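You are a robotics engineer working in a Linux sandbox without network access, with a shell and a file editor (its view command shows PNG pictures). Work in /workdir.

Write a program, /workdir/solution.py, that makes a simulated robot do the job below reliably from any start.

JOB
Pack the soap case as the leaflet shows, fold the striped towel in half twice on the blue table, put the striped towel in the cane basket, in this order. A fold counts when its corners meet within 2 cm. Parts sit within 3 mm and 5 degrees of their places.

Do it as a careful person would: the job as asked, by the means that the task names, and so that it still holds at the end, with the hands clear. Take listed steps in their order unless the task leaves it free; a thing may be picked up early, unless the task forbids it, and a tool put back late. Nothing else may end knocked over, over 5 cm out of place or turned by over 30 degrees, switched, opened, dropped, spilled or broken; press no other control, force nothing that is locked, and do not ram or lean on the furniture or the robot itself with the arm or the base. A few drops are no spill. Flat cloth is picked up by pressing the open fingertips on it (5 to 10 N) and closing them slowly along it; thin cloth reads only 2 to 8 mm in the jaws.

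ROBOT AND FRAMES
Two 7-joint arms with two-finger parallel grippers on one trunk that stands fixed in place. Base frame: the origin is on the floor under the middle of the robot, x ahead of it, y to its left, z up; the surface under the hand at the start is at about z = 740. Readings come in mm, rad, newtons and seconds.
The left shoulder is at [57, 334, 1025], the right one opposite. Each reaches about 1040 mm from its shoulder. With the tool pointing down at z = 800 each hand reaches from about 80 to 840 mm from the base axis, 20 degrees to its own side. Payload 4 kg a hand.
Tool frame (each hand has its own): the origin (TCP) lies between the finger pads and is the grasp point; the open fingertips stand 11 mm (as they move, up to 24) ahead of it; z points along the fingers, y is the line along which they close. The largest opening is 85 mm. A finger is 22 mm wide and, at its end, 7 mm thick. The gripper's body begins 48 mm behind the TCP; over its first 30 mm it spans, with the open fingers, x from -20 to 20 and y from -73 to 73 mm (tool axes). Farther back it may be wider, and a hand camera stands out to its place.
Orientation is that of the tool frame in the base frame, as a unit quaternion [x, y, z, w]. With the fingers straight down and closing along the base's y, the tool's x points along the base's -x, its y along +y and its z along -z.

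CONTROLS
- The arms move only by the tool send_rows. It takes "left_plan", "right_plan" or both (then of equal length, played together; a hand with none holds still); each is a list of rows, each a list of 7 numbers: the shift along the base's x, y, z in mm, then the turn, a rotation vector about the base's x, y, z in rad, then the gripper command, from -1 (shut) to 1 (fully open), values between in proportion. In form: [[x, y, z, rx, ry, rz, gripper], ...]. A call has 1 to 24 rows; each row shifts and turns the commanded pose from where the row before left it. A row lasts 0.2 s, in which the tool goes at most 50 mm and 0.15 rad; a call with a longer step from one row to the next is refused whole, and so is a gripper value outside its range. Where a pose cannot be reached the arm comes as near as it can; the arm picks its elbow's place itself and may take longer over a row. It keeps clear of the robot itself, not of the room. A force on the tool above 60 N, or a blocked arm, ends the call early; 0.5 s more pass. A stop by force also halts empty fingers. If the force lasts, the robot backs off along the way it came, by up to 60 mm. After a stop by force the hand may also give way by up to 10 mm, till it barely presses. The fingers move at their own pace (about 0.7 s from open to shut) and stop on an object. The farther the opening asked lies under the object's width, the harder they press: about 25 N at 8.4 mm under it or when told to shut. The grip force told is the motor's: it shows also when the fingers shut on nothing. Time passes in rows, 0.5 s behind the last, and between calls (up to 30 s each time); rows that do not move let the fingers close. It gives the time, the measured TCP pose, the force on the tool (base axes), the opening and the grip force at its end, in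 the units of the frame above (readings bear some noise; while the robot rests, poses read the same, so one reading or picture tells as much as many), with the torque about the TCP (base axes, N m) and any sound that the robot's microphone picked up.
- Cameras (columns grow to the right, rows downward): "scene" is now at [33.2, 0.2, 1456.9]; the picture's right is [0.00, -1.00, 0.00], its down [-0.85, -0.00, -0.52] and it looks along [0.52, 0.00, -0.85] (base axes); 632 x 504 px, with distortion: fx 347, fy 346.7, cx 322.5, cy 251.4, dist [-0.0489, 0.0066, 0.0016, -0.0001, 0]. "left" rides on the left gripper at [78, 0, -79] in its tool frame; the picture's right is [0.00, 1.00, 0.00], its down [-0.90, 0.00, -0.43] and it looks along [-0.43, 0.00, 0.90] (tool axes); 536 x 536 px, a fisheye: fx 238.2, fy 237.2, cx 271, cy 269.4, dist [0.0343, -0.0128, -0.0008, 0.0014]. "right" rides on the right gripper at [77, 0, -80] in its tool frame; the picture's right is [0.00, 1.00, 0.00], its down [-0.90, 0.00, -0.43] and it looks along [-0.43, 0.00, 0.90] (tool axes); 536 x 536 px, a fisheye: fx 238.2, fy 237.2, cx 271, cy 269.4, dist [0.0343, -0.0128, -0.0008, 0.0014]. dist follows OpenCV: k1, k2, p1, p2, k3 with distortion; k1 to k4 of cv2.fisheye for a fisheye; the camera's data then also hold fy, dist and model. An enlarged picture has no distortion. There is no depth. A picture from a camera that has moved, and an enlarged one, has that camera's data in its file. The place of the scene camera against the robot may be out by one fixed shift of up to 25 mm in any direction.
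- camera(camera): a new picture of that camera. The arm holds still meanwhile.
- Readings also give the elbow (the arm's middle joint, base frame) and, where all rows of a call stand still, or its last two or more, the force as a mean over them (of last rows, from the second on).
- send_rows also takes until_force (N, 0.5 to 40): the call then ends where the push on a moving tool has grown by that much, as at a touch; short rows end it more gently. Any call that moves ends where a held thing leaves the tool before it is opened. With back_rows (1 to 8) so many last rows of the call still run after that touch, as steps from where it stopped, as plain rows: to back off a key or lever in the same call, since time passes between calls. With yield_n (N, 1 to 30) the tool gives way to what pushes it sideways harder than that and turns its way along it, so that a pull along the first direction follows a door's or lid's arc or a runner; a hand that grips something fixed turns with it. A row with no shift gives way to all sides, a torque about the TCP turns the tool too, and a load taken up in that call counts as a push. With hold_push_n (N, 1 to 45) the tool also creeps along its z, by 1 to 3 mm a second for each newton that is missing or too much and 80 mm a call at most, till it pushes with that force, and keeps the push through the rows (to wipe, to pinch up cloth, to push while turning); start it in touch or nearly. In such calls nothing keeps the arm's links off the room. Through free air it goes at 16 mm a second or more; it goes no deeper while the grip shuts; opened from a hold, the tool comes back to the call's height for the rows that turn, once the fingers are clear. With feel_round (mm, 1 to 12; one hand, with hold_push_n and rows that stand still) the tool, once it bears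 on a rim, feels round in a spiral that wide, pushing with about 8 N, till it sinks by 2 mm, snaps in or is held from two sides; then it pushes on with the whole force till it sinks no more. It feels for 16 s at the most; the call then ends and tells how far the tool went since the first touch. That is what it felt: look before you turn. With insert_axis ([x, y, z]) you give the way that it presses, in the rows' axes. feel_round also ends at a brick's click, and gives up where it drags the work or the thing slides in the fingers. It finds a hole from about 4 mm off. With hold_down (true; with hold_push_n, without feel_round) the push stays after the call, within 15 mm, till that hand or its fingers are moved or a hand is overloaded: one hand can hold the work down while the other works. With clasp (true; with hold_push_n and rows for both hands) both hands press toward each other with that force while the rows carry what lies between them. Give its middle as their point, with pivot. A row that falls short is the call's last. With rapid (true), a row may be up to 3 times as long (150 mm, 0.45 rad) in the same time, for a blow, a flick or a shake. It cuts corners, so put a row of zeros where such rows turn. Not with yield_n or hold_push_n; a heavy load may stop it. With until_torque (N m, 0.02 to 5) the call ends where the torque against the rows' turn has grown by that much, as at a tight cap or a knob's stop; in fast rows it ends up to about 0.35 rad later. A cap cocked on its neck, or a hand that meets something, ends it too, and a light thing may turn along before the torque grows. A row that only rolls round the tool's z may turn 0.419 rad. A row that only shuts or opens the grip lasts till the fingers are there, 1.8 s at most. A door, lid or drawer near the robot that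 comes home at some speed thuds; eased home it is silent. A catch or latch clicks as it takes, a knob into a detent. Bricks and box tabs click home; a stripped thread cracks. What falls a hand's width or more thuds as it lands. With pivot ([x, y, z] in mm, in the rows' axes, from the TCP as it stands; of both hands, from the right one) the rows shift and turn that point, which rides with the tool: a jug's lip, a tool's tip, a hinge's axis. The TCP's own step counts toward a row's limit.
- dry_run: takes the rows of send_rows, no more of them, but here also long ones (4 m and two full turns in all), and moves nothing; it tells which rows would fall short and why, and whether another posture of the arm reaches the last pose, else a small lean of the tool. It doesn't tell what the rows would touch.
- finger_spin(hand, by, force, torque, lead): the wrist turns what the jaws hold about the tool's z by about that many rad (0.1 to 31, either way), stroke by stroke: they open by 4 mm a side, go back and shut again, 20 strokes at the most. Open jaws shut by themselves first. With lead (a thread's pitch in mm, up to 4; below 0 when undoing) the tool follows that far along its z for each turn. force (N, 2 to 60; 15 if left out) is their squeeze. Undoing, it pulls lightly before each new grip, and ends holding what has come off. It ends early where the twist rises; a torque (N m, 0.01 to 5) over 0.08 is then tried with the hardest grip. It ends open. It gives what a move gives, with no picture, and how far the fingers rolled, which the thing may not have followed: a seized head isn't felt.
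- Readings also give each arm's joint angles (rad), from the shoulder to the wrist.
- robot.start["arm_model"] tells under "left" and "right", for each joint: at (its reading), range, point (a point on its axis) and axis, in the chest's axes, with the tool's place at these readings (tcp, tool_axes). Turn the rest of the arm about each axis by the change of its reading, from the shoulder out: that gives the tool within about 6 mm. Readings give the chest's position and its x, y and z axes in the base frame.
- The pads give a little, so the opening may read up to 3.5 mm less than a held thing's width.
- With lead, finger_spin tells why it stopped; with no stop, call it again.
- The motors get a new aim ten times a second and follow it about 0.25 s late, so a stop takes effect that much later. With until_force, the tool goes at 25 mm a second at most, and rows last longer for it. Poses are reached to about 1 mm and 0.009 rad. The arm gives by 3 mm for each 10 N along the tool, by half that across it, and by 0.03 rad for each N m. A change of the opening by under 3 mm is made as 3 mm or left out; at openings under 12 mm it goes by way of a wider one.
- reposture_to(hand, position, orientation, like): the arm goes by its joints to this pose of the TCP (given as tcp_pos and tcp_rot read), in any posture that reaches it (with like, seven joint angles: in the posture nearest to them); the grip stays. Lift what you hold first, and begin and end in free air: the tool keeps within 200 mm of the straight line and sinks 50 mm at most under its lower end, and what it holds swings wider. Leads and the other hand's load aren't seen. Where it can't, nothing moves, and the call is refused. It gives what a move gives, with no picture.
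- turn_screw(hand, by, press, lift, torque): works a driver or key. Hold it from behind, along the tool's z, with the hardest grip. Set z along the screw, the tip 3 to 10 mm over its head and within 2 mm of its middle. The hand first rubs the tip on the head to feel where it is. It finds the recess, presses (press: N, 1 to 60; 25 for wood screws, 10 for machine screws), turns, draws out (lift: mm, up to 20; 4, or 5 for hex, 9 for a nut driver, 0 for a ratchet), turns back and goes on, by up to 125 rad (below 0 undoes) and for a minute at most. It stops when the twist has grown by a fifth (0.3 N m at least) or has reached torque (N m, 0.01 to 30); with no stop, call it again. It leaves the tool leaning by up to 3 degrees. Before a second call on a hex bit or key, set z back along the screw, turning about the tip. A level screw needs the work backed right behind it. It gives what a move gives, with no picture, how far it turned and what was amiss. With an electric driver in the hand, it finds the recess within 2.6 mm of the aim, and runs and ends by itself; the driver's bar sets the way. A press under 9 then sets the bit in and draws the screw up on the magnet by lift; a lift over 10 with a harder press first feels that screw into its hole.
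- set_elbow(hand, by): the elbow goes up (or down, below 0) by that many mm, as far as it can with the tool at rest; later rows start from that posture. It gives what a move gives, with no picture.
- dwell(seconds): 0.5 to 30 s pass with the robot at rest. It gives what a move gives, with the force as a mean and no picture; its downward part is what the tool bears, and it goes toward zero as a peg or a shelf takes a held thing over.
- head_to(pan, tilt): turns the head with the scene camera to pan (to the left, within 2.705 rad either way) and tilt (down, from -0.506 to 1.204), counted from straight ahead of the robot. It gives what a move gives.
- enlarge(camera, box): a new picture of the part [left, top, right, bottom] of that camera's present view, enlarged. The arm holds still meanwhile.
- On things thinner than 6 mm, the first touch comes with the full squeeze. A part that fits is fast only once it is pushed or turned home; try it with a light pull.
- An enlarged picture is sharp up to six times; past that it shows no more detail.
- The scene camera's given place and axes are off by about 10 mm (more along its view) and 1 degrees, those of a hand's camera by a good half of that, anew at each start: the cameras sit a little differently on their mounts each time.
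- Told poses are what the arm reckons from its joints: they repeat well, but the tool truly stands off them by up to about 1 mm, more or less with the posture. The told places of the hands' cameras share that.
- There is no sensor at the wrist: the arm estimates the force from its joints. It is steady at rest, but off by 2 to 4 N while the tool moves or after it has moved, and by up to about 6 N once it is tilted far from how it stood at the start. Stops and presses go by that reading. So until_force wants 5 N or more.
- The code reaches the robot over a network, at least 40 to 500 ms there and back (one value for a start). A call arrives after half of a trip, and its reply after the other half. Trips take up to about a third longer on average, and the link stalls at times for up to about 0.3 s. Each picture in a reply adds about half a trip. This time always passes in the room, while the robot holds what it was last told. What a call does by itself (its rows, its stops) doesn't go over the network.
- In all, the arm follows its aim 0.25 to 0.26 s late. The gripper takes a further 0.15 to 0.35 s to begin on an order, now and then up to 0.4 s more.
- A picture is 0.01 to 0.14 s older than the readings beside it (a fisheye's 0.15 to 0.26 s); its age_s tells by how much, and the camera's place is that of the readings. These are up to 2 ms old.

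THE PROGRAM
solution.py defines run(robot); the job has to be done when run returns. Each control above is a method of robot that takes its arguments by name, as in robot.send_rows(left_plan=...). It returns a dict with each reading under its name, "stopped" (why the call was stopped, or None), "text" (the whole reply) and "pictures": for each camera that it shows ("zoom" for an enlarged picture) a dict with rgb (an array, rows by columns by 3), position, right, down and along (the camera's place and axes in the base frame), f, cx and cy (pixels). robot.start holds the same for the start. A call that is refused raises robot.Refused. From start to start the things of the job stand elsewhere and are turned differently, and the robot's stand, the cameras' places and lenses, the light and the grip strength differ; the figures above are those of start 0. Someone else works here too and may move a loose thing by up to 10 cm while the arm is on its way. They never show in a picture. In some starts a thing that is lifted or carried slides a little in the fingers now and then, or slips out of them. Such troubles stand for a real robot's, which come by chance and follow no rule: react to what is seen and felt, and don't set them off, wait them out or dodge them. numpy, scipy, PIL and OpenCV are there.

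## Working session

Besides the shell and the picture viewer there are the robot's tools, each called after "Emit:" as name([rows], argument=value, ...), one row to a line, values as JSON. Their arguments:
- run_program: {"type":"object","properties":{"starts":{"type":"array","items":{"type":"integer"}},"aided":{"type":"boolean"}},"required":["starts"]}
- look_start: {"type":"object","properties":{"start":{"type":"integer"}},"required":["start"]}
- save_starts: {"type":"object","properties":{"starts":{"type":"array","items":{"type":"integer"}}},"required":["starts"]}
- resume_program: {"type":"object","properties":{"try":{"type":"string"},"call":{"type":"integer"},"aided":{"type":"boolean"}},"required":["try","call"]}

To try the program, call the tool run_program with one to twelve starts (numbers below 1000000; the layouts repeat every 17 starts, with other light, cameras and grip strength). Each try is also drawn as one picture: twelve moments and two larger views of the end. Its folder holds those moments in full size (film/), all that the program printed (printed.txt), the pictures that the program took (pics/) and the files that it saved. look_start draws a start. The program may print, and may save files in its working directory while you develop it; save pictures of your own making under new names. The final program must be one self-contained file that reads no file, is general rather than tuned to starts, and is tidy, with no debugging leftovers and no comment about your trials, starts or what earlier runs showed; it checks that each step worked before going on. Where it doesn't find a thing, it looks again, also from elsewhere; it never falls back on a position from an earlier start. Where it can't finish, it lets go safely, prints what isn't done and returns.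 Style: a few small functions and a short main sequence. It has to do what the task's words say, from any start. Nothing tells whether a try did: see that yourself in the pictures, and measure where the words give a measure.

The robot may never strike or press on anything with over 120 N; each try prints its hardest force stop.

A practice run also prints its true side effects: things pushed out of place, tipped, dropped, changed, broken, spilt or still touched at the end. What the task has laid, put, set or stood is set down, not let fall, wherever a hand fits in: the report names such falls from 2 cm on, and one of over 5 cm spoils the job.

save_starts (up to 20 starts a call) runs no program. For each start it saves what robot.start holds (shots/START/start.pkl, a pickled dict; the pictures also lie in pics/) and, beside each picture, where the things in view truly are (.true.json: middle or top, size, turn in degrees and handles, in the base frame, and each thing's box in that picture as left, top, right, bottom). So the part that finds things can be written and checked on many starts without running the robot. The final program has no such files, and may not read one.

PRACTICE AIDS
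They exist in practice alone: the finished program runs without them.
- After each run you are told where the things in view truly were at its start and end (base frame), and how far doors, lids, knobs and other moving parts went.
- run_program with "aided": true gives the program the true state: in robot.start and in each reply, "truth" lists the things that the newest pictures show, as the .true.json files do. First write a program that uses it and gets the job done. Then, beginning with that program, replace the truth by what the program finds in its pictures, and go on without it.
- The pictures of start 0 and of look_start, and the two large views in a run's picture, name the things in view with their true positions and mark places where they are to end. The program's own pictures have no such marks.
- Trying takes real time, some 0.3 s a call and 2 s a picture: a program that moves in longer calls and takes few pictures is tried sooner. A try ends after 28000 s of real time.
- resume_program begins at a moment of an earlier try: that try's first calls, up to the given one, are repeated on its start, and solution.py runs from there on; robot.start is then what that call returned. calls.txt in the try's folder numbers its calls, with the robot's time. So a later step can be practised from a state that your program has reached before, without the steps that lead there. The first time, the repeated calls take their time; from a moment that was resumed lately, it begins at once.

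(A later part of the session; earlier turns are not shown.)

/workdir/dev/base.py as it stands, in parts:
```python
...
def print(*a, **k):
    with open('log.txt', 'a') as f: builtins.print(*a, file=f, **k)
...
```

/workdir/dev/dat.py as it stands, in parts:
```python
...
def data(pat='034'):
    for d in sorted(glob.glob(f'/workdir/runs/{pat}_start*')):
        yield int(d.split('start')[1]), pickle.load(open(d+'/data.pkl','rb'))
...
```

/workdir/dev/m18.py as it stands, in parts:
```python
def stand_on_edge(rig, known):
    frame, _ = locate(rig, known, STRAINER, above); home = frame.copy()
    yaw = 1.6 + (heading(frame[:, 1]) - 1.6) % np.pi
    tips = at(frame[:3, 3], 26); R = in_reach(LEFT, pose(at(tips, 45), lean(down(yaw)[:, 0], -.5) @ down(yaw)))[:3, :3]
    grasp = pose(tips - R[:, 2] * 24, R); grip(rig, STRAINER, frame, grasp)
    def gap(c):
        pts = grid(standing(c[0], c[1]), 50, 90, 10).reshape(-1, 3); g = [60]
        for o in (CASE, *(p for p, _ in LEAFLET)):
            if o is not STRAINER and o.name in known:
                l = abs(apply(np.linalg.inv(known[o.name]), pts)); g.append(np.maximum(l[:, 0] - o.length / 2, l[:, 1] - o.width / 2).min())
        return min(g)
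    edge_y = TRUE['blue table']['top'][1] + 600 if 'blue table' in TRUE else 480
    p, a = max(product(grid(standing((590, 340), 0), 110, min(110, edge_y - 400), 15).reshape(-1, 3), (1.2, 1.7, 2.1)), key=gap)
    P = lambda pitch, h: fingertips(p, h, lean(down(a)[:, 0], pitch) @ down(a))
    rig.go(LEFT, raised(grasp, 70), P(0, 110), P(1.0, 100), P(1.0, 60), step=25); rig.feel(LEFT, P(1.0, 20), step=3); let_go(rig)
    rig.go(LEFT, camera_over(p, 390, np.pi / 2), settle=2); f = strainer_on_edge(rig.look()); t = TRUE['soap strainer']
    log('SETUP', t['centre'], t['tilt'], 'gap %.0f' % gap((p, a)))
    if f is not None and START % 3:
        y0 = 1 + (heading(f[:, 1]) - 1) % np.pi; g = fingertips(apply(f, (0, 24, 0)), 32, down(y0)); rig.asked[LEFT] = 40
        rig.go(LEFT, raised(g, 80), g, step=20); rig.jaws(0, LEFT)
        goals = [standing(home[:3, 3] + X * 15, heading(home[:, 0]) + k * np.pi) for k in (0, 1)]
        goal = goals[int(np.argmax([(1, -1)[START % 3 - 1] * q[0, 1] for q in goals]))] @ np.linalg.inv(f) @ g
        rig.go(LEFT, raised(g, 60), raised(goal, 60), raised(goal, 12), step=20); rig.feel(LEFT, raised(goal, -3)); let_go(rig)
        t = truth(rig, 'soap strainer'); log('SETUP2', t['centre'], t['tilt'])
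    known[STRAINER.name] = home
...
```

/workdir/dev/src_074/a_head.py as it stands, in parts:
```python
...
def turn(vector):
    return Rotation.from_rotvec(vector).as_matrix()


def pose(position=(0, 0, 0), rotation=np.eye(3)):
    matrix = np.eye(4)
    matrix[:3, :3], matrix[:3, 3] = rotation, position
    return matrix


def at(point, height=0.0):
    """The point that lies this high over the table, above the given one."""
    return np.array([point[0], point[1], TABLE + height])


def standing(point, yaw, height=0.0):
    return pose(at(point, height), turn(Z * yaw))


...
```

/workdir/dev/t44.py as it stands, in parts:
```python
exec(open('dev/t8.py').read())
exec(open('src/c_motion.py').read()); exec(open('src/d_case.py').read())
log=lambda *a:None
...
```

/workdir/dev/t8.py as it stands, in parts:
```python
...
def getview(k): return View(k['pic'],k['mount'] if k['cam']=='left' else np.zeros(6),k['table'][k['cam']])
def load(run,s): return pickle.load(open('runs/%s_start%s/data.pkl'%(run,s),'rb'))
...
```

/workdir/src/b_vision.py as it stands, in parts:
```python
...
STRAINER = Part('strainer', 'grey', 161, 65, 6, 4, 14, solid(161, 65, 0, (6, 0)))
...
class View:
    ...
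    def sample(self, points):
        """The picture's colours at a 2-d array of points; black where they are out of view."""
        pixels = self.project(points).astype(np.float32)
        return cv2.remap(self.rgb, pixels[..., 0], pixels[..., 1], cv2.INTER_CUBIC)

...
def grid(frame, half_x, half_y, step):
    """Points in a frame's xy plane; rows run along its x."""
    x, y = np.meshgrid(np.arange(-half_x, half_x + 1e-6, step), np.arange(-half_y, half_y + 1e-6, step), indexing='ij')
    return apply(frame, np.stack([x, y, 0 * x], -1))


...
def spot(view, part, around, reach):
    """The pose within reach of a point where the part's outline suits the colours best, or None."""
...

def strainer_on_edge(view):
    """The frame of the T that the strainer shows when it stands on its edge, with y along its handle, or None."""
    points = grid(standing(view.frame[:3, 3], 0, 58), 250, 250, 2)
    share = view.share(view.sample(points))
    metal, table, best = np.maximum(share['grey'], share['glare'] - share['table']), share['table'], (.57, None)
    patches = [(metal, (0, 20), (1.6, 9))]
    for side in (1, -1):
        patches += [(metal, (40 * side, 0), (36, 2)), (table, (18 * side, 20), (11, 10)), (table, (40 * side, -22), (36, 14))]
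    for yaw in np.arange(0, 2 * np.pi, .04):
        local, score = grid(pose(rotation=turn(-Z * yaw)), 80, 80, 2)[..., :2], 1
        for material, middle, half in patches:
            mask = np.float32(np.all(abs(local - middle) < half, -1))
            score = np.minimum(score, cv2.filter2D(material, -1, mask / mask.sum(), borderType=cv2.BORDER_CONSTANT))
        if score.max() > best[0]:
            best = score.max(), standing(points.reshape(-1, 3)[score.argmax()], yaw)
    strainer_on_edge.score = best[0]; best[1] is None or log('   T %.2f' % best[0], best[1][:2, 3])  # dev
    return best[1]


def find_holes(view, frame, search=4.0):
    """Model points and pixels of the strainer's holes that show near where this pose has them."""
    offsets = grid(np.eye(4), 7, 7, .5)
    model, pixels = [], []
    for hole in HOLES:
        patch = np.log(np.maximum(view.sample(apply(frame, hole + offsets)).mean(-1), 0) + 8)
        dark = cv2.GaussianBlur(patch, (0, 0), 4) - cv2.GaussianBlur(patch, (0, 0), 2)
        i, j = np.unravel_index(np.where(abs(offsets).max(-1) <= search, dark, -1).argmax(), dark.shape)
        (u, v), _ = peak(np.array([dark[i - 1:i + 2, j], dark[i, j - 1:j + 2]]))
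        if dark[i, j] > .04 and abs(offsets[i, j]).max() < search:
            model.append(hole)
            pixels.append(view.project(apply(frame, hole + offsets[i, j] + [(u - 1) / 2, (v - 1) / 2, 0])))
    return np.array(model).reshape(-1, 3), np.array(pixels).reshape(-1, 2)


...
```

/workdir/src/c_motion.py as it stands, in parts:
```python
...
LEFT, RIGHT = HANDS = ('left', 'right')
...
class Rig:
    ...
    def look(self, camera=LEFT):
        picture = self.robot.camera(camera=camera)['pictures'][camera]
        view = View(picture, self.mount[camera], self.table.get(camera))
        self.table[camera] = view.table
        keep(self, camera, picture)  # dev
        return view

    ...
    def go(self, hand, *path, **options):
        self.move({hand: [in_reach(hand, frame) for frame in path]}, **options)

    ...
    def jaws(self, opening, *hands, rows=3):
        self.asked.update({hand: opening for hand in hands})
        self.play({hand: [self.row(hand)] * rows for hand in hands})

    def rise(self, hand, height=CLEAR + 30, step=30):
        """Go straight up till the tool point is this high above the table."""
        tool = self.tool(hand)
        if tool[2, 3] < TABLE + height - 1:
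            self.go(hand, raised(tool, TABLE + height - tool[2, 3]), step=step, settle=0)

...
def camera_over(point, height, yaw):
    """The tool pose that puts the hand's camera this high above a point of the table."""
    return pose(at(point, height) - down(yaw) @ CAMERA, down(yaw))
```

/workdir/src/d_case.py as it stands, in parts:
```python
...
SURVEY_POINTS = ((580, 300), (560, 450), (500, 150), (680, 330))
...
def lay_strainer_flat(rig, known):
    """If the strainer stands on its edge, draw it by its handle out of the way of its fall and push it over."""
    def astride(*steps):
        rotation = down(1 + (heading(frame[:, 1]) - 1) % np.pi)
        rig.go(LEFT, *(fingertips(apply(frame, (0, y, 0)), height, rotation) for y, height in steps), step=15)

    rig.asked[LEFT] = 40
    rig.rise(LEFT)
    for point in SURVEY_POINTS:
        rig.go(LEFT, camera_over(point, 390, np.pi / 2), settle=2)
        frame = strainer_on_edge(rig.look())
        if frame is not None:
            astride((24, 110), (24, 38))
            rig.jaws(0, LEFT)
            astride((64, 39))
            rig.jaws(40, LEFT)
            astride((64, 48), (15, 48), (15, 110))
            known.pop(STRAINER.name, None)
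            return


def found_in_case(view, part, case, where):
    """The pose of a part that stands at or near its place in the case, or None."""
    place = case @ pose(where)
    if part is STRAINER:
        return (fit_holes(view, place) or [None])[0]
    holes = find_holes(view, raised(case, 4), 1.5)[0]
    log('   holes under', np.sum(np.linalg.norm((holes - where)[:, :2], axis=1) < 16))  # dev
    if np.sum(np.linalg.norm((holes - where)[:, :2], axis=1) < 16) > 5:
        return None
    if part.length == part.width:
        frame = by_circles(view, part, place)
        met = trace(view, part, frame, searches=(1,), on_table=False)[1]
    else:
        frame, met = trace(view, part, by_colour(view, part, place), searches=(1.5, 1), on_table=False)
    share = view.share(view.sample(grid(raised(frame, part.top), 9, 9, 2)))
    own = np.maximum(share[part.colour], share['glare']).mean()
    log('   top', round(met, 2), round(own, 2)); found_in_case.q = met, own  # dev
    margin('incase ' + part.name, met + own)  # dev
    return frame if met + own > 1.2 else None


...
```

```bash
cd /workdir && cat src/a_head.py src/c_motion.py src/z_main.py
```

```text
"""Pack the soap case, fold the striped towel twice and put it in the cane basket.

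Lengths are mm and angles rad, in the robot's base frame. A pose is a 4x4 matrix.
"""
import re
from collections import namedtuple
from itertools import product

import cv2
import numpy as np
from scipy.ndimage import gaussian_filter1d
from scipy.optimize import least_squares
from scipy.spatial.transform import Rotation

TABLE = 740.0
X, Y, Z = np.eye(3)


class Trouble(Exception):
    """A step did not work."""


# ---------------------------------------------------------------- geometry

def turn(vector):
    return Rotation.from_rotvec(vector).as_matrix()


def pose(position=(0, 0, 0), rotation=np.eye(3)):
    matrix = np.eye(4)
    matrix[:3, :3], matrix[:3, 3] = rotation, position
    return matrix


def at(point, height=0.0):
    """The point that lies this high over the table, above the given one."""
    return np.array([point[0], point[1], TABLE + height])


def standing(point, yaw, height=0.0):
    return pose(at(point, height), turn(Z * yaw))


def apply(frame, points):
    return np.asarray(points, float) @ frame[:3, :3].T + frame[:3, 3]


def nudge(frame, step):
    """Shift and turn a frame by six numbers given in its own axes."""
    return frame @ pose(step[:3], turn(step[3:]))


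def heading(vector):
    return np.arctan2(vector[1], vector[0])


def flat(vector):
    return np.array([vector[0], vector[1], 0.0]) / np.hypot(vector[0], vector[1])


def wrap(angle, period=2 * np.pi):
    return (angle + period / 2) % period - period / 2


def apart(a, b):
    """Horizontal distance of two poses."""
    return np.linalg.norm(a[:2, 3] - b[:2, 3])


def outline(length, width, height, radius=0.0):
    """Points round a level rectangle whose corners are rounded off."""
    points = []
    for quarter, (a, b) in enumerate(((1, 1), (-1, 1), (-1, -1), (1, -1))):
        for angle in (quarter + np.linspace(0, 1, 9 if radius else 1)) * np.pi / 2:
            points.append((a * (length / 2 - radius) + radius * np.cos(angle),
                           b * (width / 2 - radius) + radius * np.sin(angle), height))
    return points


def solid(length, width, radius, *levels):
    """A convex body from its outline at several (height, inset) levels."""
    return [point for height, inset in levels
            for point in outline(length - 2 * inset, width - 2 * inset, height, max(radius - inset, 0))]


# ---------------------------------------------------------------- moving

LEFT, RIGHT = HANDS = ('left', 'right')
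SIDE = {LEFT: 1, RIGHT: -1}
SHOULDER = {hand: np.array([57, 334 * SIDE[hand], 1025]) for hand in HANDS}
CAMERA = np.array([78.0, 0, -79])
EASY_JOINTS = [-.36, .37, -.6, 1.62, .22, 1.21, 1.29]
CLEAR = 75  # nothing that lies on the table reaches this high


def down(yaw):
    """Fingers straight down. At yaw 0 the hand's camera is on the robot's side of the hand."""
    return turn(Z * yaw) @ np.diag([-1.0, 1, -1])


def lean(direction, angle):
    """The turn that makes downward fingers point a little along a horizontal direction."""
    return turn(np.cross(direction, Z) * angle)


def tips_ahead(opening):
    return np.sqrt(57.15 ** 2 - (opening / 2 - 4.9) ** 2) - 32


def fingertips(point, height, rotation):
    """The tool pose that has the shut fingertips this high above a point of the table."""
    return pose(at(point, height) - rotation[:, 2] * 24, rotation)


def hand_yaw(hand, frame):
    """The yaw as in down(), counted through the range that this wrist can roll."""
    return SIDE[hand] * ((SIDE[hand] * heading(-frame[:3, 0]) + .3) % (2 * np.pi) - .3)


def raised(frame, height):
    return pose(Z * height) @ frame


def in_reach(hand, frame):
    """The same place, with the fingers leaning outward as far as the arm needs to get there."""
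    shoulder, point = SHOULDER[hand], frame[:3, 3]
    for angle in np.arange(0, .8, .01):
        rotation = lean(flat(point - shoulder), angle) @ frame[:3, :3]
        if np.linalg.norm(point - 310 * rotation[:, 2] - shoulder) < 719:
            break
    return pose(point, rotation)


class Rig:
    """The robot with its latest readings."""

    def __init__(self, robot):
        self.robot, self.state = robot, robot.start
        self.asked = {hand: 85.0 for hand in HANDS}
        self.mount = {name: np.zeros(6) for name in (LEFT, RIGHT, 'scene')}
        self.table = {}

    def tool(self, hand):
        return pose(self.state[hand + '_tcp_pos'], Rotation.from_quat(self.state[hand + '_tcp_rot']).as_matrix())

    def opening(self, hand):
        return self.state[hand + '_opening']

    def look(self, camera=LEFT):
        picture = self.robot.camera(camera=camera)['pictures'][camera]
        view = View(picture, self.mount[camera], self.table.get(camera))
        self.table[camera] = view.table
        keep(self, camera, picture)  # dev
        return view

    def closer(self, view, points):
        """An enlarged picture of these points of the left hand's present view."""
        pixels = view.project(points)
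        middle, half = (pixels.min(0) + pixels.max(0)) / 2, np.ptp(pixels, axis=0).max() / 2 + 8
        box = np.clip(np.r_[middle - half, middle + half], 0, len(view.rgb) - 1)
        picture = self.robot.enlarge(camera=LEFT, box=[int(x) for x in box])['pictures']['zoom']
        keep(self, 'zoom', picture)  # dev
        return View(picture, self.mount[LEFT], view.table)

    def row(self, hand, shift=(0, 0, 0), spin=(0, 0, 0)):
        return [float(x) for x in (*shift, *spin, np.clip(self.asked[hand] / 42.5 - 1, -1, 1))]

    def play(self, plans, **options):
        """Send the rows of one or both hands. Gives the reason if they were stopped."""
        for first in range(0, len(next(iter(plans.values()))), 24):
            rows = {hand + '_plan': plan[first:first + 24] for hand, plan in plans.items()}
            self.state = self.robot.send_rows(**rows, **options)
            if self.state['stopped']:
                'changed by as much' in self.state['stopped'] or log('    stop', self.state['stopped'][:70])  # dev
                return self.state['stopped']
        return None

    def plan(self, paths, step, settle):
        """Rows that take each hand through its list of poses, all hands in time with each other."""
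        plans = {hand: [] for hand in paths}
        now = {hand: self.tool(hand) for hand in paths}
        for goals in zip(*paths.values()):
            legs = {}
            for hand, goal in zip(paths, goals):
                roll = hand_yaw(hand, goal) - hand_yaw(hand, now[hand])
                tilt = Rotation.from_matrix(goal[:3, :3] @ (turn(Z * roll) @ now[hand][:3, :3]).T).as_rotvec()
                legs[hand] = goal[:3, 3] - now[hand][:3, 3], roll, tilt
                now[hand] = goal
            count = int(max(1 + max(np.linalg.norm(shift) / step, np.hypot(roll, np.linalg.norm(tilt)) / .14)
                            for shift, roll, tilt in legs.values()))
            for hand, (shift, roll, tilt) in legs.items():
                turns = [turn(turn(Z * roll * (s - 1)) @ tilt * s) @ turn(Z * roll * s) for s in np.linspace(0, 1, count + 1)]
                plans[hand] += [self.row(hand, shift / count, Rotation.from_matrix(b @ a.T).as_rotvec())
                                for a, b in zip(turns, turns[1:])]
        return {hand: rows + [self.row(hand)] * settle for hand, rows in plans.items()}

    def move(self, paths, step=45, settle=1):
        """Follow the paths through free air and make sure that the hands arrive."""
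        for _ in range(2):
            stop = self.play(self.plan(paths, step, settle))
            paths = {hand: path[-1:] for hand, path in paths.items()}
            if stop and 'left the tool' not in stop:
                break
            if not stop and all(np.linalg.norm((self.tool(hand) - goal)[:3, 3]) < 15 for hand, (goal,) in paths.items()):
                return
            stop or why(self, paths)  # dev
        raise Trouble(f'the {" or the ".join(paths)} hand did not get to its place')

    def go(self, hand, *path, **options):
        self.move({hand: [in_reach(hand, frame) for frame in path]}, **options)

    def feel(self, hand, goal, step=5, force=7):
        """Go slowly toward a pose till something is touched. Gives the height that was still missing."""
        self.play(self.plan({hand: [goal]}, step, 0), until_force=force)
        return self.tool(hand)[2, 3] - goal[2, 3]

    def jaws(self, opening, *hands, rows=3):
        self.asked.update({hand: opening for hand in hands})
        self.play({hand: [self.row(hand)] * rows for hand in hands})

    def rise(self, hand, height=CLEAR + 30, step=30):
        """Go straight up till the tool point is this high above the table."""
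        tool = self.tool(hand)
        if tool[2, 3] < TABLE + height - 1:
            self.go(hand, raised(tool, TABLE + height - tool[2, 3]), step=step, settle=0)

    def ready(self, hand, point):
        """Bring an arm, by its joints, into the posture that leaves its wrist the widest roll."""
        self.state = self.robot.reposture_to(
            hand=hand, position=list(point), like=EASY_JOINTS,
            orientation=Rotation.from_matrix(down(SIDE[hand] * np.pi / 2)).as_quat().tolist())


def camera_over(point, height, yaw):
    """The tool pose that puts the hand's camera this high above a point of the table."""
    return pose(at(point, height) - down(yaw) @ CAMERA, down(yaw))


# ---------------------------------------------------------------- the job

def withdraw(rig):
    """Set down whatever is still held and take both hands away from the work."""
    for step in (set_down, lambda r: park(r, LEFT), lambda r: park(r, RIGHT)):
        try:
            step(rig)
        except (Trouble, rig.robot.Refused) as trouble:
            print(f'While withdrawing: {trouble}.')


def run(robot):
    rig = Rig(robot)
    left_to_do = {'case': 'pack the soap case', 'fold': 'fold the towel twice so that its corners meet',
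                  'basket': 'put the towel in the basket'}
    try:
        rig.ready(RIGHT, (420, -380, 1040))
        rig.ready(LEFT, (520, 340, 1040))
        pack_case(rig)
        del left_to_do['case']
        edge = table_edge(rig)
        place, neat = fold_towel(rig, edge)
        if neat:
            del left_to_do['fold']
        stow_towel(rig, place, edge)
        del left_to_do['basket']
    except (Trouble, robot.Refused) as trouble:
        print(f'Stopped: {trouble}.')
        log('STOPPED', trouble)  # dev
    withdraw(rig)
    print(f'Not done: {"; ".join(left_to_do.values())}.' if left_to_do else 'The job is done.')
```

```bash
cd /workdir && cat dev/t8.py && cat > dev/t46.py <<'E'
exec(open('dev/t8.py').read())
log=lambda *a:None
from multiprocessing import Pool
def scores(view):
    points = grid(standing(view.frame[:3, 3], 0, 58), 250, 250, 2)
    share = view.share(view.sample(points))
    metal, table = np.maximum(share['grey'], share['glare'] - share['table']), share['table']
    patches = [(metal, (0, 20), (1.6, 9))]
    for side in (1, -1):
        patches += [(metal, (40 * side, 0), (36, 2)), (table, (18 * side, 20), (11, 10)), (table, (40 * side, -22), (36, 14))]
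    best={k:(0,None) for k in ('min','prod')}
    for yaw in np.arange(0, 2 * np.pi, .04):
        local = grid(pose(rotation=turn(-Z * yaw)), 80, 80, 2)[..., :2]; S=[]
        for material, middle, half in patches:
            mask = np.float32(np.all(abs(local - middle) < half, -1))
            S.append(cv2.filter2D(material, -1, mask / mask.sum(), borderType=cv2.BORDER_CONSTANT).clip(0))
        S=np.array(S)
        for k,s in (('min',S.min(0)),('prod',S.prod(0))):
            if s.max()>best[k][0]: best[k]=float(s.max()),points.reshape(-1,3)[s.argmax()]
    return best
def one(d):
    pos=[];neg=[]
    try: D=pickle.load(open(d+'/data.pkl','rb'))
    except Exception as e: return [],[]
    for k in D:
        t=k['truth'].get('soap strainer')
        if k['cam']!='left' or not t or k['pic']['position'][2]<1100: continue
        b=scores(getview(k))
        if t['tilt']>50: pos.append((d[5:],k['tag'][:14],[(round(s,2),int(np.linalg.norm(p[:2]-t['centre'][:2]))) for s,p in b.values()]))
        else: neg.append(([round(s,2) for s,p in b.values()],d[5:]))
    return pos,neg
cv2.setNumThreads(0); T0=time.time()
R=Pool(4).map(one,['runs/080_start5920','runs/057_start4002']+sum((sorted(glob.glob('runs/%s_*'%r)) for r in sys.argv[1:]),[]),1)
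for p in sum((r[0] for r in R),[]): print(p)
neg=sum((r[1] for r in R),[]); print(sorted(neg,key=lambda n:n[0][1])[-8:],len(neg),time.time()-T0)
E
timeout 570 python3 dev/t46.py 082 083 081
```

```text
import pickle,glob,sys,time
exec(open('src/a_head.py').read()); exec(open('src/b_vision.py').read()); log=print; margin=lambda *a: None
def getview(k): return View(k['pic'],k['mount'] if k['cam']=='left' else np.zeros(6),k['table'][k['cam']])
def load(run,s): return pickle.load(open('runs/%s_start%s/data.pkl'%(run,s),'rb'))
def top(v,c,hx,hy,s=1,z=2): return v.sample(grid(standing(c,0,z),hx,hy,s))[::-1,::-1]
def mark(im,c,hx,hy,s,p,col=(0,255,0)): cv2.circle(im,(int((hy-(p[1]-c[1]))/s),int((hx-(p[0]-c[0]))/s)),2,col,-1)
def save(ims,name,cols):
    h=max(i.shape[0] for i in ims); w=max(i.shape[1] for i in ims); ims=[np.pad(np.clip(i,0,255).astype(np.uint8),((0,h-i.shape[0]),(0,w-i.shape[1]),(0,0))) for i in ims]
    while len(ims)%cols: ims.append(ims[0]*0)
    cv2.imwrite('my/'+name,np.vstack([np.hstack(ims[i:i+cols]) for i in range(0,len(ims),cols)])[...,::-1])
import json
def pics(run,s):
    out=[]
    for f in sorted(glob.glob('runs/%s_start%s/pics/*.png'%(run,s))):
        p=json.load(open(f[:-3]+'json')); p['rgb']=cv2.imread(f)[...,::-1].copy(); p['name']=f.split('/')[-1][:-4]; out.append(p)
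    return out
def offline_mount(P):
    "mount and table colour from the first pictures of an unaided try"
    L=[p for p in P if p['name'].endswith('left') and not p['name'].startswith('000')]; table=View(L[0]).table; S=[]
    for p in L[1:6]:
        v=View(p,np.zeros(6),table)
        if v.frame[2,3]>TABLE+260: continue
        f=measure(v,STRAINER,at(v.frame[:3,3]),130); h=f is not None and strainer_holes(v,f)
        if h: S.append((v,*h))
        if len(S)==3: break
    return fit_mount(S)[0],table
('080_start5920', 'survey', [(0.63, 10), (0.2, 8)])
('080_start5920', 'survey', [(0.3, 318), (0.02, 169)])
('080_start5920', 'survey', [(0.73, 9), (0.37, 11)])
('080_start5920', 'survey', [(0.63, 10), (0.18, 8)])
('057_start4002', 'survey/locate/', [(0.73, 12), (0.31, 10)])
('082_start5950', 'stand_on_edge/', [(0.74, 11), (0.32, 11)])
('082_start5950', 'survey/locate/', [(0.79, 12), (0.39, 10)])
('082_start5950', 'survey/locate/', [(0.79, 11), (0.4, 11)])
('082_start5950', 'lay_strainer_f', [(0.77, 11), (0.39, 11)])
('082_start5952', 'stand_on_edge/', [(0.55, 59), (0.13, 12)])
('082_start5952', 'survey/locate/', [(0.56, 51), (0.08, 14)])
('082_start5952', 'survey/locate/', [(0.57, 52), (0.08, 15)])
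('082_start5952', 'survey/locate/', [(0.56, 55), (0.08, 16)])
('082_start5952', 'lay_strainer_f', [(0.57, 51), (0.07, 15)])
('082_start5952', 'lay_strainer_f', [(0.5, 49), (0.11, 12)])
('082_start5952', 'lay_strainer_f', [(0.46, 110), (0.03, 113)])
('082_start5952', 'lay_strainer_f', [(0.55, 64), (0.1, 14)])
('082_start5952', 'lay_strainer_f', [(0.56, 90), (0.07, 15)])
('082_start5952', 'lay_strainer_f', [(0.51, 49), (0.11, 11)])
('082_start5952', 'lay_strainer_f', [(0.46, 111), (0.03, 113)])
('082_start5952', 'lay_strainer_f', [(0.56, 64), (0.11, 12)])
('082_start5952', 'lay_strainer_f', [(0.56, 51), (0.08, 16)])
('082_start5952', 'lay_strainer_f', [(0.52, 51), (0.11, 10)])
('082_start5952', 'lay_strainer_f', [(0.46, 110), (0.03, 112)])
('082_start5952', 'lay_strainer_f', [(0.57, 63), (0.09, 13)])
('082_start5952', 'survey/locate/', [(0.56, 93), (0.08, 15)])
('082_start5952', 'survey/locate/', [(0.57, 56), (0.08, 14)])
('082_start5952', 'lay_strainer_f', [(0.57, 52), (0.09, 16)])
('082_start5952', 'lay_strainer_f', [(0.51, 50), (0.12, 10)])
('082_start5952', 'lay_strainer_f', [(0.46, 110), (0.03, 113)])
('082_start5952', 'lay_strainer_f', [(0.55, 64), (0.1, 14)])
('082_start5954', 'stand_on_edge/', [(0.75, 13), (0.33, 11)])
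('082_start5954', 'survey/locate/', [(0.81, 11), (0.33, 11)])
('082_start5954', 'survey/locate/', [(0.37, 166), (0.04, 170)])
('082_start5954', 'survey/locate/', [(0.84, 10), (0.38, 10)])
('082_start5954', 'survey/locate/', [(0.79, 9), (0.32, 9)])
('082_start5954', 'survey/locate/', [(0.32, 296), (0.03, 169)])
('082_start5954', 'survey/locate/', [(0.85, 11), (0.37, 11)])
('082_start5954', 'lay_strainer_f', [(0.81, 11), (0.33, 11)])
('082_start5955', 'stand_on_edge/', [(0.71, 10), (0.23, 10)])
('082_start5955', 'survey/locate/', [(0.63, 12), (0.11, 10)])
('082_start5955', 'lay_strainer_f', [(0.64, 11), (0.13, 9)])
('082_start5959', 'stand_on_edge/', [(0.78, 16), (0.29, 12)])
('082_start5959', 'survey/locate/', [(0.83, 11), (0.43, 10)])
('082_start5959', 'survey/locate/', [(0.83, 10), (0.44, 10)])
('082_start5959', 'survey/locate/', [(0.84, 9), (0.44, 9)])
('082_start5959', 'survey/locate/', [(0.84, 10), (0.46, 10)])
('082_start5959', 'survey/locate/', [(0.82, 11), (0.45, 10)])
('082_start5959', 'lay_strainer_f', [(0.83, 11), (0.45, 11)])
('083_start5953', 'stand_on_edge/', [(0.56, 16), (0.11, 11)])
('083_start5953', 'survey/locate/', [(0.6, 11), (0.14, 8)])
('083_start5953', 'survey/locate/', [(0.44, 29), (0.06, 7)])
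('083_start5953', 'survey/locate/', [(0.5, 25), (0.07, 10)])
('083_start5953', 'survey/locate/', [(0.46, 14), (0.1, 9)])
('083_start5953', 'lay_strainer_f', [(0.6, 12), (0.14, 9)])
('083_start5956', 'stand_on_edge/', [(0.68, 15), (0.19, 15)])
('083_start5956', 'survey/locate/', [(0.73, 9), (0.38, 9)])
('083_start5956', 'survey/locate/', [(0.73, 8), (0.34, 10)])
('083_start5956', 'survey/locate/', [(0.56, 16), (0.14, 12)])
('083_start5956', 'survey/locate/', [(0.81, 12), (0.42, 10)])
('083_start5956', 'lay_strainer_f', [(0.74, 8), (0.38, 8)])
('083_start5961', 'stand_on_edge/', [(0.74, 9), (0.24, 11)])
('083_start5961', 'survey/locate/', [(0.54, 21), (0.05, 13)])
('083_start5961', 'survey/locate/', [(0.8, 10), (0.36, 10)])
('083_start5961', 'survey/locate/', [(0.43, 180), (0.04, 502)])
('083_start5961', 'survey/locate/', [(0.6, 16), (0.06, 15)])
('083_start5961', 'lay_strainer_f', [(0.53, 18), (0.05, 13)])
('083_start5961', 'lay_strainer_f', [(0.78, 11), (0.35, 11)])
('083_start5963', 'stand_on_edge/', [(0.65, 11), (0.16, 11)])
('083_start5963', 'survey/locate/', [(0.6, 198), (0.2, 11)])
('083_start5963', 'survey/locate/', [(0.59, 11), (0.25, 9)])
('083_start5963', 'survey/locate/', [(0.5, 12), (0.07, 12)])
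('083_start5963', 'survey/locate/', [(0.56, 248), (0.04, 227)])
('083_start5963', 'lay_strainer_f', [(0.57, 198), (0.19, 10)])
('083_start5963', 'survey/locate/', [(0.6, 199), (0.2, 9)])
('083_start5963', 'survey/locate/', [(0.55, 12), (0.23, 10)])
('083_start5963', 'survey/locate/', [(0.54, 13), (0.08, 11)])
('083_start5963', 'survey/locate/', [(0.57, 245), (0.04, 247)])
('083_start5963', 'lay_strainer_f', [(0.6, 198), (0.23, 10)])
('083_start5963', 'survey/locate/', [(0.59, 200), (0.21, 9)])
('083_start5963', 'survey/locate/', [(0.58, 10), (0.25, 10)])
('083_start5963', 'survey/locate/', [(0.52, 12), (0.08, 10)])
('083_start5963', 'survey/locate/', [(0.57, 246), (0.04, 207)])
('083_start5963', 'lay_strainer_f', [(0.59, 198), (0.19, 11)])
('083_start5963', 'survey/locate/', [(0.59, 198), (0.19, 11)])
('083_start5963', 'survey/locate/', [(0.55, 206), (0.23, 9)])
('083_start5963', 'survey/locate/', [(0.5, 12), (0.08, 11)])
('083_start5963', 'survey/locate/', [(0.58, 247), (0.04, 226)])
('083_start5963', 'lay_strainer_f', [(0.6, 198), (0.21, 9)])
('083_start5963', 'survey/locate/', [(0.59, 198), (0.2, 10)])
('083_start5963', 'survey/locate/', [(0.53, 11), (0.22, 11)])
('083_start5963', 'survey/locate/', [(0.52, 13), (0.08, 10)])
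('083_start5963', 'survey/locate/', [(0.59, 247), (0.04, 248)])
('083_start5963', 'lay_strainer_f', [(0.59, 200), (0.21, 9)])
('083_start5963', 'survey/locate/', [(0.58, 201), (0.2, 9)])
('083_start5963', 'survey/locate/', [(0.59, 11), (0.24, 11)])
('083_start5963', 'survey/locate/', [(0.5, 11), (0.08, 10)])
('083_start5963', 'survey/locate/', [(0.58, 247), (0.05, 208)])
('083_start5972', 'stand_on_edge/', [(0.79, 17), (0.27, 13)])
('083_start5972', 'survey/locate/', [(0.68, 12), (0.3, 10)])
('083_start5972', 'survey/locate/', [(0.4, 16), (0.04, 14)])
('083_start5972', 'survey/locate/', [(0.8, 12), (0.39, 12)])
('083_start5972', 'survey/locate/', [(0.35, 42), (0.02, 316)])
('083_start5972', 'lay_strainer_f', [(0.73, 12), (0.3, 12)])
[([0.41, 0.03], '081_start5945'), ([0.43, 0.03], '081_start5946'), ([0.45, 0.03], '081_start5946'), ([0.42, 0.04], '083_start5956'), ([0.43, 0.04], '083_start5956'), ([0.5, 0.05], '082_start5955'), ([0.57, 0.06], '083_start5963'), ([0.61, 0.06], '083_start5963')] 54 268.633492231369
```

```bash
cd /workdir && python3 - <<'E'
p='src/b_vision.py'; s=open(p).read()
old=s[s.index('def strainer_on_edge(view):'):s.index('def find_holes(')]
new='''def strainer_on_edge(view):
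    """How well the T shows that the strainer makes when it stands on its edge, and its frame, with y along the handle."""
    points = grid(standing(view.frame[:3, 3], 0, 58), 250, 250, 2)
    share = view.share(view.sample(points))
    metal, table, fits = np.maximum(share['grey'], share['glare'] - share['table']), share['table'], []
    patches = [(metal, (0, 20), (1.6, 9))]
    for side in (1, -1):
        patches += [(metal, (40 * side, 0), (36, 2)), (table, (18 * side, 20), (11, 10)), (table, (40 * side, -22), (36, 14))]
    for yaw in np.arange(0, 2 * np.pi, .04):
        local, score = grid(pose(rotation=turn(-Z * yaw)), 80, 80, 2)[..., :2], 1
        for material, middle, half in patches:
            mask = np.float32(np.all(abs(local - middle) < half, -1))
            score = score * cv2.filter2D(material, -1, mask / mask.sum(), borderType=cv2.BORDER_CONSTANT)
        fits.append((score.max(), standing(points.reshape(-1, 3)[score.argmax()], yaw)))
    return max(fits, key=lambda fit: fit[0])


'''
open(p,'w').write(s.replace(old,new))
p='src/d_case.py'; s=open(p).read()
old=s[s.index('    rig.asked[LEFT] = 40\n    rig.rise(LEFT)\n    for point in SURVEY_POINTS:'):s.index('def found_in_case(')]
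new='''    rig.asked[LEFT], fits = 40, []
    rig.rise(LEFT)
    for point in SURVEY_POINTS:
        rig.go(LEFT, camera_over(point, 390, np.pi / 2), settle=2)
        view = rig.look()
        if spot(view, STRAINER, at(view.frame[:3, 3]), 300) is not None:
            return
        fits.append(strainer_on_edge(view))
    score, frame = max(fits, key=lambda fit: fit[0])
    log('   T', [round(float(f[0]), 2) for f in fits], frame[:2, 3])  # dev
    if score > .09:
        astride((24, 110), (24, 38))
        rig.jaws(0, LEFT)
        astride((64, 39))
        rig.jaws(40, LEFT)
        astride((64, 48), (15, 48), (15, 110))
        known.pop(STRAINER.name, None)


'''
open(p,'w').write(s.replace(old,new))
p='dev/m18.py'; s=open(p).read()
s=s.replace("f = strainer_on_edge(rig.look());","f = strainer_on_edge(rig.look())[1];")
open(p,'w').write(s)
E
dev/build.sh dev/m18.py; cat dev/logs.sh; cat dev/devtools.py | head -80
```

```text
#!/bin/bash
for d in $(ls -d /workdir/runs/$1_start* | sort -t t -k3 -V); do echo "== ${d##*start}"; grep -v "${2:-zzzz}" $d/log.txt | cut -c1-${3:-330}; done
# ---- dev tools
import os, pickle, traceback
START = int(os.getcwd().split('start')[-1].split('_')[0]) if '_start' in os.getcwd() else 0
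KEPT = []; TRUE = {}
NAMES = {'soap case': 'copper soap case', 'lid': 'copper case lid', 'strainer': 'soap strainer'}
def log(*a):
    with open('log.txt', 'a') as f: print(*a, file=f)
def keep(rig, camera, picture):
    import inspect
    KEPT.append(dict(tag='/'.join(f.function for f in inspect.stack()[2:5]), cam=camera, pic=picture, tool={h: rig.tool(h) for h in HANDS}, mount=rig.mount[LEFT], table=dict(rig.table), time=rig.state['time'], opening=rig.opening(LEFT), truth=dict(TRUE), notes=[]))
def sound(rig):
    return [l for l in rig.state['text'].split('\n') if 'sound' in l.lower() or 'click' in l.lower() or 'thud' in l.lower()]
def note(rig, tag, part, frame, before=None):
    KEPT[-1]['notes'].append((tag, part.name, frame))
    t = TRUE.get(NAMES.get(part.name, part.name)); s = ''
    if t: s += ' true%s' % (frame[:2, 3] - t['centre'][:2]).round(1)
    if before is not None: s += ' moved%s %.2f' % ((frame - before)[:2, 3].round(1), np.degrees(wrap(heading(frame[:, 0]) - heading(before[:, 0]), np.pi)))
    log('%.0f' % rig.state['time'], tag, part.name, s)
def report(rig, part, place, frame):
    c, t = TRUE.get('copper soap case'), TRUE.get(NAMES.get(part.name, part.name)); s = ''
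    if c and t: s = 'true %s foot %d yaw %d tilt %d' % ((turn(-Z * heading(place[:, 0])) @ (np.array(t['centre']) - c['centre']))[:2].round(1), t['foot_top_z'][0], (t['yaw'] - c['yaw'] + 90) % 180 - 90, t['tilt'])
    log('   =>', part.name, None if frame is None else (np.linalg.inv(place) @ frame)[:3, 3].round(1), frame is not None and round(misplaced(place, frame), 2), s)
def inhand(rig, part, want, seen, met):
    d = np.linalg.inv(want) @ seen; t = TRUE.get(NAMES.get(part.name, part.name)); s = ''
    KEPT[-1]['notes'].append(('inhand', part.name, want))
    if t: s = 'true %s tilt %d' % ((apply(np.linalg.inv(want), t['centre']) - Z * t['size'][2] / 2).round(1), t['tilt'])
    log('   in hand', d[:3, 3].round(1), np.degrees(Rotation.from_matrix(d[:3, :3]).as_rotvec()).round(1), round(met, 2), s)
def why(rig, paths):
    rows = rig.plan({h: p[-1:] for h, p in paths.items()}, 45, 0)
    log('  WHY', rig.robot.dry_run(**{h + '_plan': r[:24] for h, r in rows.items()})['text'][:330].replace('\n', ' '))
    for h in paths: log('     ', h, np.round(rig.state[h + '_tcp_pos']), paths[h][-1][:3, 3].round(), np.round(rig.state[h + '_joint angles'], 2))
class Spy:
    def __init__(self, robot): self.r = robot; self.start = robot.start; self.Refused = robot.Refused
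    def __getattr__(self, name):
        def call(**kw):
            r = getattr(self.r, name)(**kw)
            if name in ('camera', 'enlarge'): TRUE.update({t['name']: t for t in r.get('truth') or []})
            return r
        return call
def dev_run(robot, main):
    TRUE.update({t['name']: t for t in robot.start.get('truth') or []})
    try: main(Spy(robot))
    except Exception: log(' '.join(re.findall(r', in (\w+)', traceback.format_exc())), traceback.format_exc()[-90:].split('\n')[-2])
    robot.head_to(pan=2.6, tilt=-.4)
    pickle.dump(KEPT, open('data.pkl', 'wb'))
def margin(name, value):
    with open('margins.txt', 'a') as f: print(name, '\t', float(value), file=f)
```

Emit:
run_program(starts=[5952,5963,5973,5974,5975,5977], aided=true)

```text
start 5952: the program ran to its end; ended at 207 s after 92 calls; force stops 0; side effects: none; picture: runs/084_start5952/film.png
truly, at the start (base frame, mm): copper soap case middle [592.0, 217.0, 756.0], turned -88.0 degrees; soap strainer middle [460.0, 210.0, 761.0], turned -83.0 degrees; laurel soap middle [662.0, 383.0, 757.0], turned -109.0 degrees; rose soap middle [531.0, 425.0, 757.0], turned -54.0 degrees; pumice stone middle [444.0, 364.0, 757.0], turned 18.0 degrees; henna pot middle [701.0, 440.0, 757.0], turned 90.0 degrees; copper case lid middle [752.0, 269.0, 769.0], turned -87.0 degrees; striped towel middle [599.0, -119.0, 741.0], its own corners [[448.0, 84.0, 741.0], [464.0, -317.0, 741.0], [742.0, -316.0, 741.0], [725.0, 85.0, 741.0]], 100% lying open; blue table top [750.0, -70.0, 740.0], turned -90.0 degrees; hamam basket top [655.0, -466.0, 745.0], turned -81.0 degrees; leaflet middle [944.0, 236.0, 873.0], turned -97.0 degrees
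truly, at the end (base frame, mm): copper soap case middle [592.0, 217.0, 756.0], turned -88.0 degrees; soap strainer middle [593.0, 217.0, 765.0], turned -88.0 degrees; laurel soap middle [662.0, 383.0, 757.0], turned -109.0 degrees; rose soap middle [531.0, 425.0, 757.0], turned -54.0 degrees; pumice stone middle [432.0, 382.0, 757.0], turned 24.0 degrees; henna pot middle [701.0, 440.0, 757.0], turned 90.0 degrees; copper case lid middle [752.0, 269.0, 769.0], turned -87.0 degrees; striped towel middle [599.0, -119.0, 741.0], its own corners [[448.0, 84.0, 741.0], [464.0, -317.0, 741.0], [742.0, -316.0, 741.0], [725.0, 85.0, 741.0]], 100% lying open; blue table top [750.0, -70.0, 740.0], turned -90.0 degrees; hamam basket top [655.0, -466.0, 745.0], turned -81.0 degrees; cane basket middle [655.0, -466.0, 760.0], turned -81.0 degrees
Trying again: the strainer is not to be seen.
Trying again: the strainer has slipped out.

start 5963: the program ran to its end; ended at 197 s after 80 calls; force stops 0; side effects: none; picture: runs/084_start5963/film.png
truly, at the start (base frame, mm): copper soap case middle [553.0, 304.0, 756.0], turned -85.0 degrees; soap strainer middle [430.0, 349.0, 761.0], turned -88.0 degrees; laurel soap middle [608.0, 453.0, 757.0], turned 169.0 degrees; rose soap middle [679.0, 470.0, 757.0], turned -117.0 degrees; pumice stone middle [594.0, 539.0, 757.0], turned -21.0 degrees; henna pot middle [511.0, 464.0, 757.0], turned 57.0 degrees; copper case lid middle [670.0, 315.0, 769.0], turned -90.0 degrees; striped towel middle [594.0, -16.0, 741.0], its own corners [[430.0, 176.0, 741.0], [473.0, -223.0, 741.0], [749.0, -203.0, 741.0], [706.0, 195.0, 741.0]], 100% lying open; blue table top [700.0, 30.0, 740.0], turned -90.0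 degrees; hamam basket top [562.0, -390.0, 745.0], turned -71.0 degrees; cane basket middle [562.0, -390.0, 760.0], turned -71.0 degrees
truly, at the end (base frame, mm): copper soap case middle [553.0, 304.0, 756.0], turned -85.0 degrees; soap strainer middle [553.0, 304.0, 765.0], turned -85.0 degrees; laurel soap middle [608.0, 453.0, 757.0], turned 169.0 degrees; rose soap middle [679.0, 470.0, 757.0], turned -117.0 degrees; pumice stone middle [594.0, 539.0, 757.0], turned -21.0 degrees; henna pot middle [512.0, 465.0, 757.0], turned 57.0 degrees; copper case lid middle [670.0, 315.0, 769.0], turned -90.0 degrees; striped towel middle [594.0, -16.0, 741.0], its own corners [[430.0, 176.0, 741.0], [473.0, -223.0, 741.0], [749.0, -203.0, 741.0], [706.0, 195.0, 741.0]], 100% lying open; hamam basket top [562.0, -390.0, 745.0], turned -71.0 degrees; cane basket middle [562.0, -390.0, 760.0], turned -71.0 degrees; leaflet middle [885.0, 197.0, 873.0], turned -82.0 degrees
Trying again: the strainer is not to be seen.

start 5973: the program ran to its end; ended at 175 s after 73 calls; force stops 0; side effects: none; picture: runs/084_start5973/film.png
truly, at the start (base frame, mm): copper soap case middle [564.0, 241.0, 756.0], turned -85.0 degrees; soap strainer middle [410.0, 264.0, 761.0], turned -81.0 degrees; laurel soap middle [720.0, 509.0, 757.0], turned 87.0 degrees; rose soap middle [678.0, 423.0, 757.0], turned 146.0 degrees; pumice stone middle [522.0, 394.0, 757.0], turned 14.0 degrees; henna pot middle [439.0, 457.0, 757.0], turned 161.0 degrees; copper case lid middle [727.0, 264.0, 769.0], turned -77.0 degrees; striped towel middle [563.0, -69.0, 741.0], its own corners [[407.0, 130.0, 741.0], [433.0, -270.0, 741.0], [710.0, -263.0, 741.0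], [685.0, 137.0, 741.0]], 100% lying open; blue table top [700.0, -20.0, 740.0], turned -90.0 degrees; hamam basket top [618.0, -430.0, 745.0], turned -64.0 degrees; leaflet middle [920.0, 291.0, 873.0], turned -87.0 degrees
truly, at the end (base frame, mm): copper soap case middle [564.0, 241.0, 756.0], turned -85.0 degrees; soap strainer middle [564.0, 241.0, 765.0], turned 95.0 degrees; rose soap middle [678.0, 423.0, 757.0], turned 146.0 degrees; pumice stone middle [519.0, 386.0, 757.0], turned 11.0 degrees; henna pot middle [439.0, 457.0, 757.0], turned 161.0 degrees; copper case lid middle [727.0, 264.0, 769.0], turned -77.0 degrees; striped towel middle [563.0, -69.0, 741.0], its own corners [[407.0, 130.0, 741.0], [433.0, -270.0, 741.0], [710.0, -263.0, 741.0], [685.0, 137.0, 741.0]], 100% lying open; blue table top [700.0, -20.0, 740.0], turned -90.0 degrees; hamam basket top [618.0, -430.0, 745.0], turned -64.0 degrees; cane basket middle [618.0, -430.0, 760.0], turned -64.0 degrees
Trying again: the strainer is not to be seen.

start 5974: the program ran to its end; ended at 408 s after 158 calls; force stops 0; side effects: none; picture: runs/084_start5974/film.png
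truly, at the start (base frame, mm): copper soap case middle [597.0, 360.0, 756.0], turned -86.0 degrees; soap strainer middle [479.0, 360.0, 761.0], turned -109.0 degrees; laurel soap middle [562.0, 544.0, 757.0], turned 179.0 degrees; rose soap middle [734.0, 557.0, 757.0], turned 60.0 degrees; pumice stone middle [445.0, 528.0, 757.0], turned 8.0 degrees; henna pot middle [625.0, 554.0, 757.0], turned -151.0 degrees; copper case lid middle [732.0, 356.0, 769.0], turned -109.0 degrees; striped towel middle [600.0, 1.0, 741.0], its own corners [[441.0, 198.0, 741.0], [473.0, -202.0, 741.0], [750.0, -190.0, 741.0], [718.0, 209.0, 741.0]], 100% lying open; blue table top [750.0, 30.0, 740.0], turned -90.0 degrees; hamam basket top [680.0, -337.0, 745.0], turned -94.0 degrees
truly, at the end (base frame, mm): copper soap case middle [597.0, 360.0, 756.0], turned -86.0 degrees; soap strainer middle [483.0, 236.0, 768.0], turned 159.0 degrees; laurel soap middle [562.0, 544.0, 757.0], turned 179.0 degrees; rose soap middle [734.0, 557.0, 757.0], turned 60.0 degrees; pumice stone middle [445.0, 528.0, 757.0], turned 8.0 degrees; henna pot middle [625.0, 554.0, 757.0], turned -151.0 degrees; copper case lid middle [732.0, 356.0, 769.0], turned -109.0 degrees; striped towel middle [600.0, 1.0, 741.0], its own corners [[441.0, 198.0, 741.0], [473.0, -202.0, 741.0], [750.0, -190.0, 741.0], [718.0, 209.0, 741.0]], 100% lying open; hamam basket top [680.0, -337.0, 745.0], turned -94.0 degrees; leaflet middle [939.0, 376.0, 873.0], turned -97.0 degrees; cane basket middle [680.0, -337.0, 760.0], turned -94.0 degrees
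Trying again: the strainer is not to be seen.
Trying again: the strainer is not to be seen.
Trying again: the strainer is not to be seen.
Trying again: the strainer is not to be seen.
Trying again: the strainer is not to be seen.
Trying again: the strainer is not to be seen.

start 5975: the program ran to its end; ended at 208 s after 84 calls; force stops 0; side effects: none; picture: runs/084_start5975/film.png
truly, at the start (base frame, mm): copper soap case middle [539.0, 154.0, 756.0], turned -87.0 degrees; soap strainer middle [435.0, 165.0, 761.0], turned -97.0 degrees; laurel soap middle [749.0, 412.0, 757.0], turned -21.0 degrees; rose soap middle [604.0, 386.0, 757.0], turned 101.0 degrees; pumice stone middle [540.0, 321.0, 757.0], turned -22.0 degrees; henna pot middle [666.0, 335.0, 757.0], turned 7.0 degrees; copper case lid middle [674.0, 178.0, 769.0], turned -83.0 degrees; striped towel middle [560.0, -150.0, 741.0], its own corners [[393.0, 40.0, 741.0], [441.0, -358.0, 741.0], [718.0, -335.0, 741.0], [669.0, 63.0, 741.0]], 100% lying open; blue table top [700.0, -120.0, 740.0], turned -90.0 degrees; hamam basket top [581.0, -533.0, 745.0], turned -73.0 degrees
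truly, at the end (base frame, mm): copper soap case middle [539.0, 154.0, 756.0], turned -87.0 degrees; soap strainer middle [539.0, 154.0, 765.0], turned -87.0 degrees; rose soap middle [604.0, 386.0, 757.0], turned 101.0 degrees; pumice stone middle [540.0, 321.0, 757.0], turned -22.0 degrees; henna pot middle [666.0, 335.0, 757.0], turned 7.0 degrees; copper case lid middle [674.0, 178.0, 769.0], turned -83.0 degrees; striped towel middle [560.0, -150.0, 741.0], its own corners [[393.0, 40.0, 741.0], [441.0, -358.0, 741.0], [718.0, -335.0, 741.0], [669.0, 63.0, 741.0]], 100% lying open; blue table top [700.0, -120.0, 740.0], turned -90.0 degrees; hamam basket top [581.0, -533.0, 745.0], turned -73.0 degrees; cane basket middle [581.0, -533.0, 760.0], turned -73.0 degrees; leaflet middle [882.0, 113.0, 873.0], turned -97.0 degrees
Trying again: the left hand did not get to its place.

start 5977: the program ran to its end; ended at 198 s after 82 calls; force stops 0; side effects: none; picture: runs/084_start5977/film.png
truly, at the start (base frame, mm): copper soap case middle [564.0, 225.0, 756.0], turned -99.0 degrees; soap strainer middle [462.0, 183.0, 761.0], turned -91.0 degrees; laurel soap middle [552.0, 416.0, 757.0], turned 91.0 degrees; rose soap middle [751.0, 452.0, 757.0], turned -118.0 degrees; pumice stone middle [632.0, 416.0, 757.0], turned -155.0 degrees; henna pot middle [432.0, 358.0, 757.0], turned 63.0 degrees; copper case lid middle [709.0, 248.0, 769.0], turned -86.0 degrees; striped towel middle [599.0, -112.0, 741.0], its own corners [[462.0, 100.0, 741.0], [453.0, -301.0, 741.0], [729.0, -318.0, 741.0], [739.0, 83.0, 741.0]], 100% lying open; blue table top [700.0, -70.0, 740.0], turned -90.0 degrees; hamam basket top [562.0, -477.0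, 745.0], turned -104.0 degrees
truly, at the end (base frame, mm): copper soap case middle [587.0, 227.0, 756.0], turned -88.0 degrees; soap strainer middle [588.0, 227.0, 765.0], turned 92.0 degrees; laurel soap middle [552.0, 416.0, 757.0], turned 91.0 degrees; rose soap middle [751.0, 452.0, 757.0], turned -118.0 degrees; pumice stone middle [632.0, 416.0, 757.0], turned -155.0 degrees; henna pot middle [432.0, 358.0, 757.0], turned 63.0 degrees; copper case lid middle [709.0, 248.0, 769.0], turned -86.0 degrees; striped towel middle [599.0, -112.0, 741.0], its own corners [[462.0, 100.0, 741.0], [453.0, -301.0, 741.0], [729.0, -318.0, 741.0], [739.0, 83.0, 741.0]], 100% lying open; blue table top [700.0, -70.0, 740.0], turned -90.0 degrees; hamam basket top [562.0, -477.0, 745.0], turned -104.0 degrees; cane basket middle [562.0, -477.0, 760.0], turned -104.0 degrees
Trying again: the strainer is not to be seen.
```

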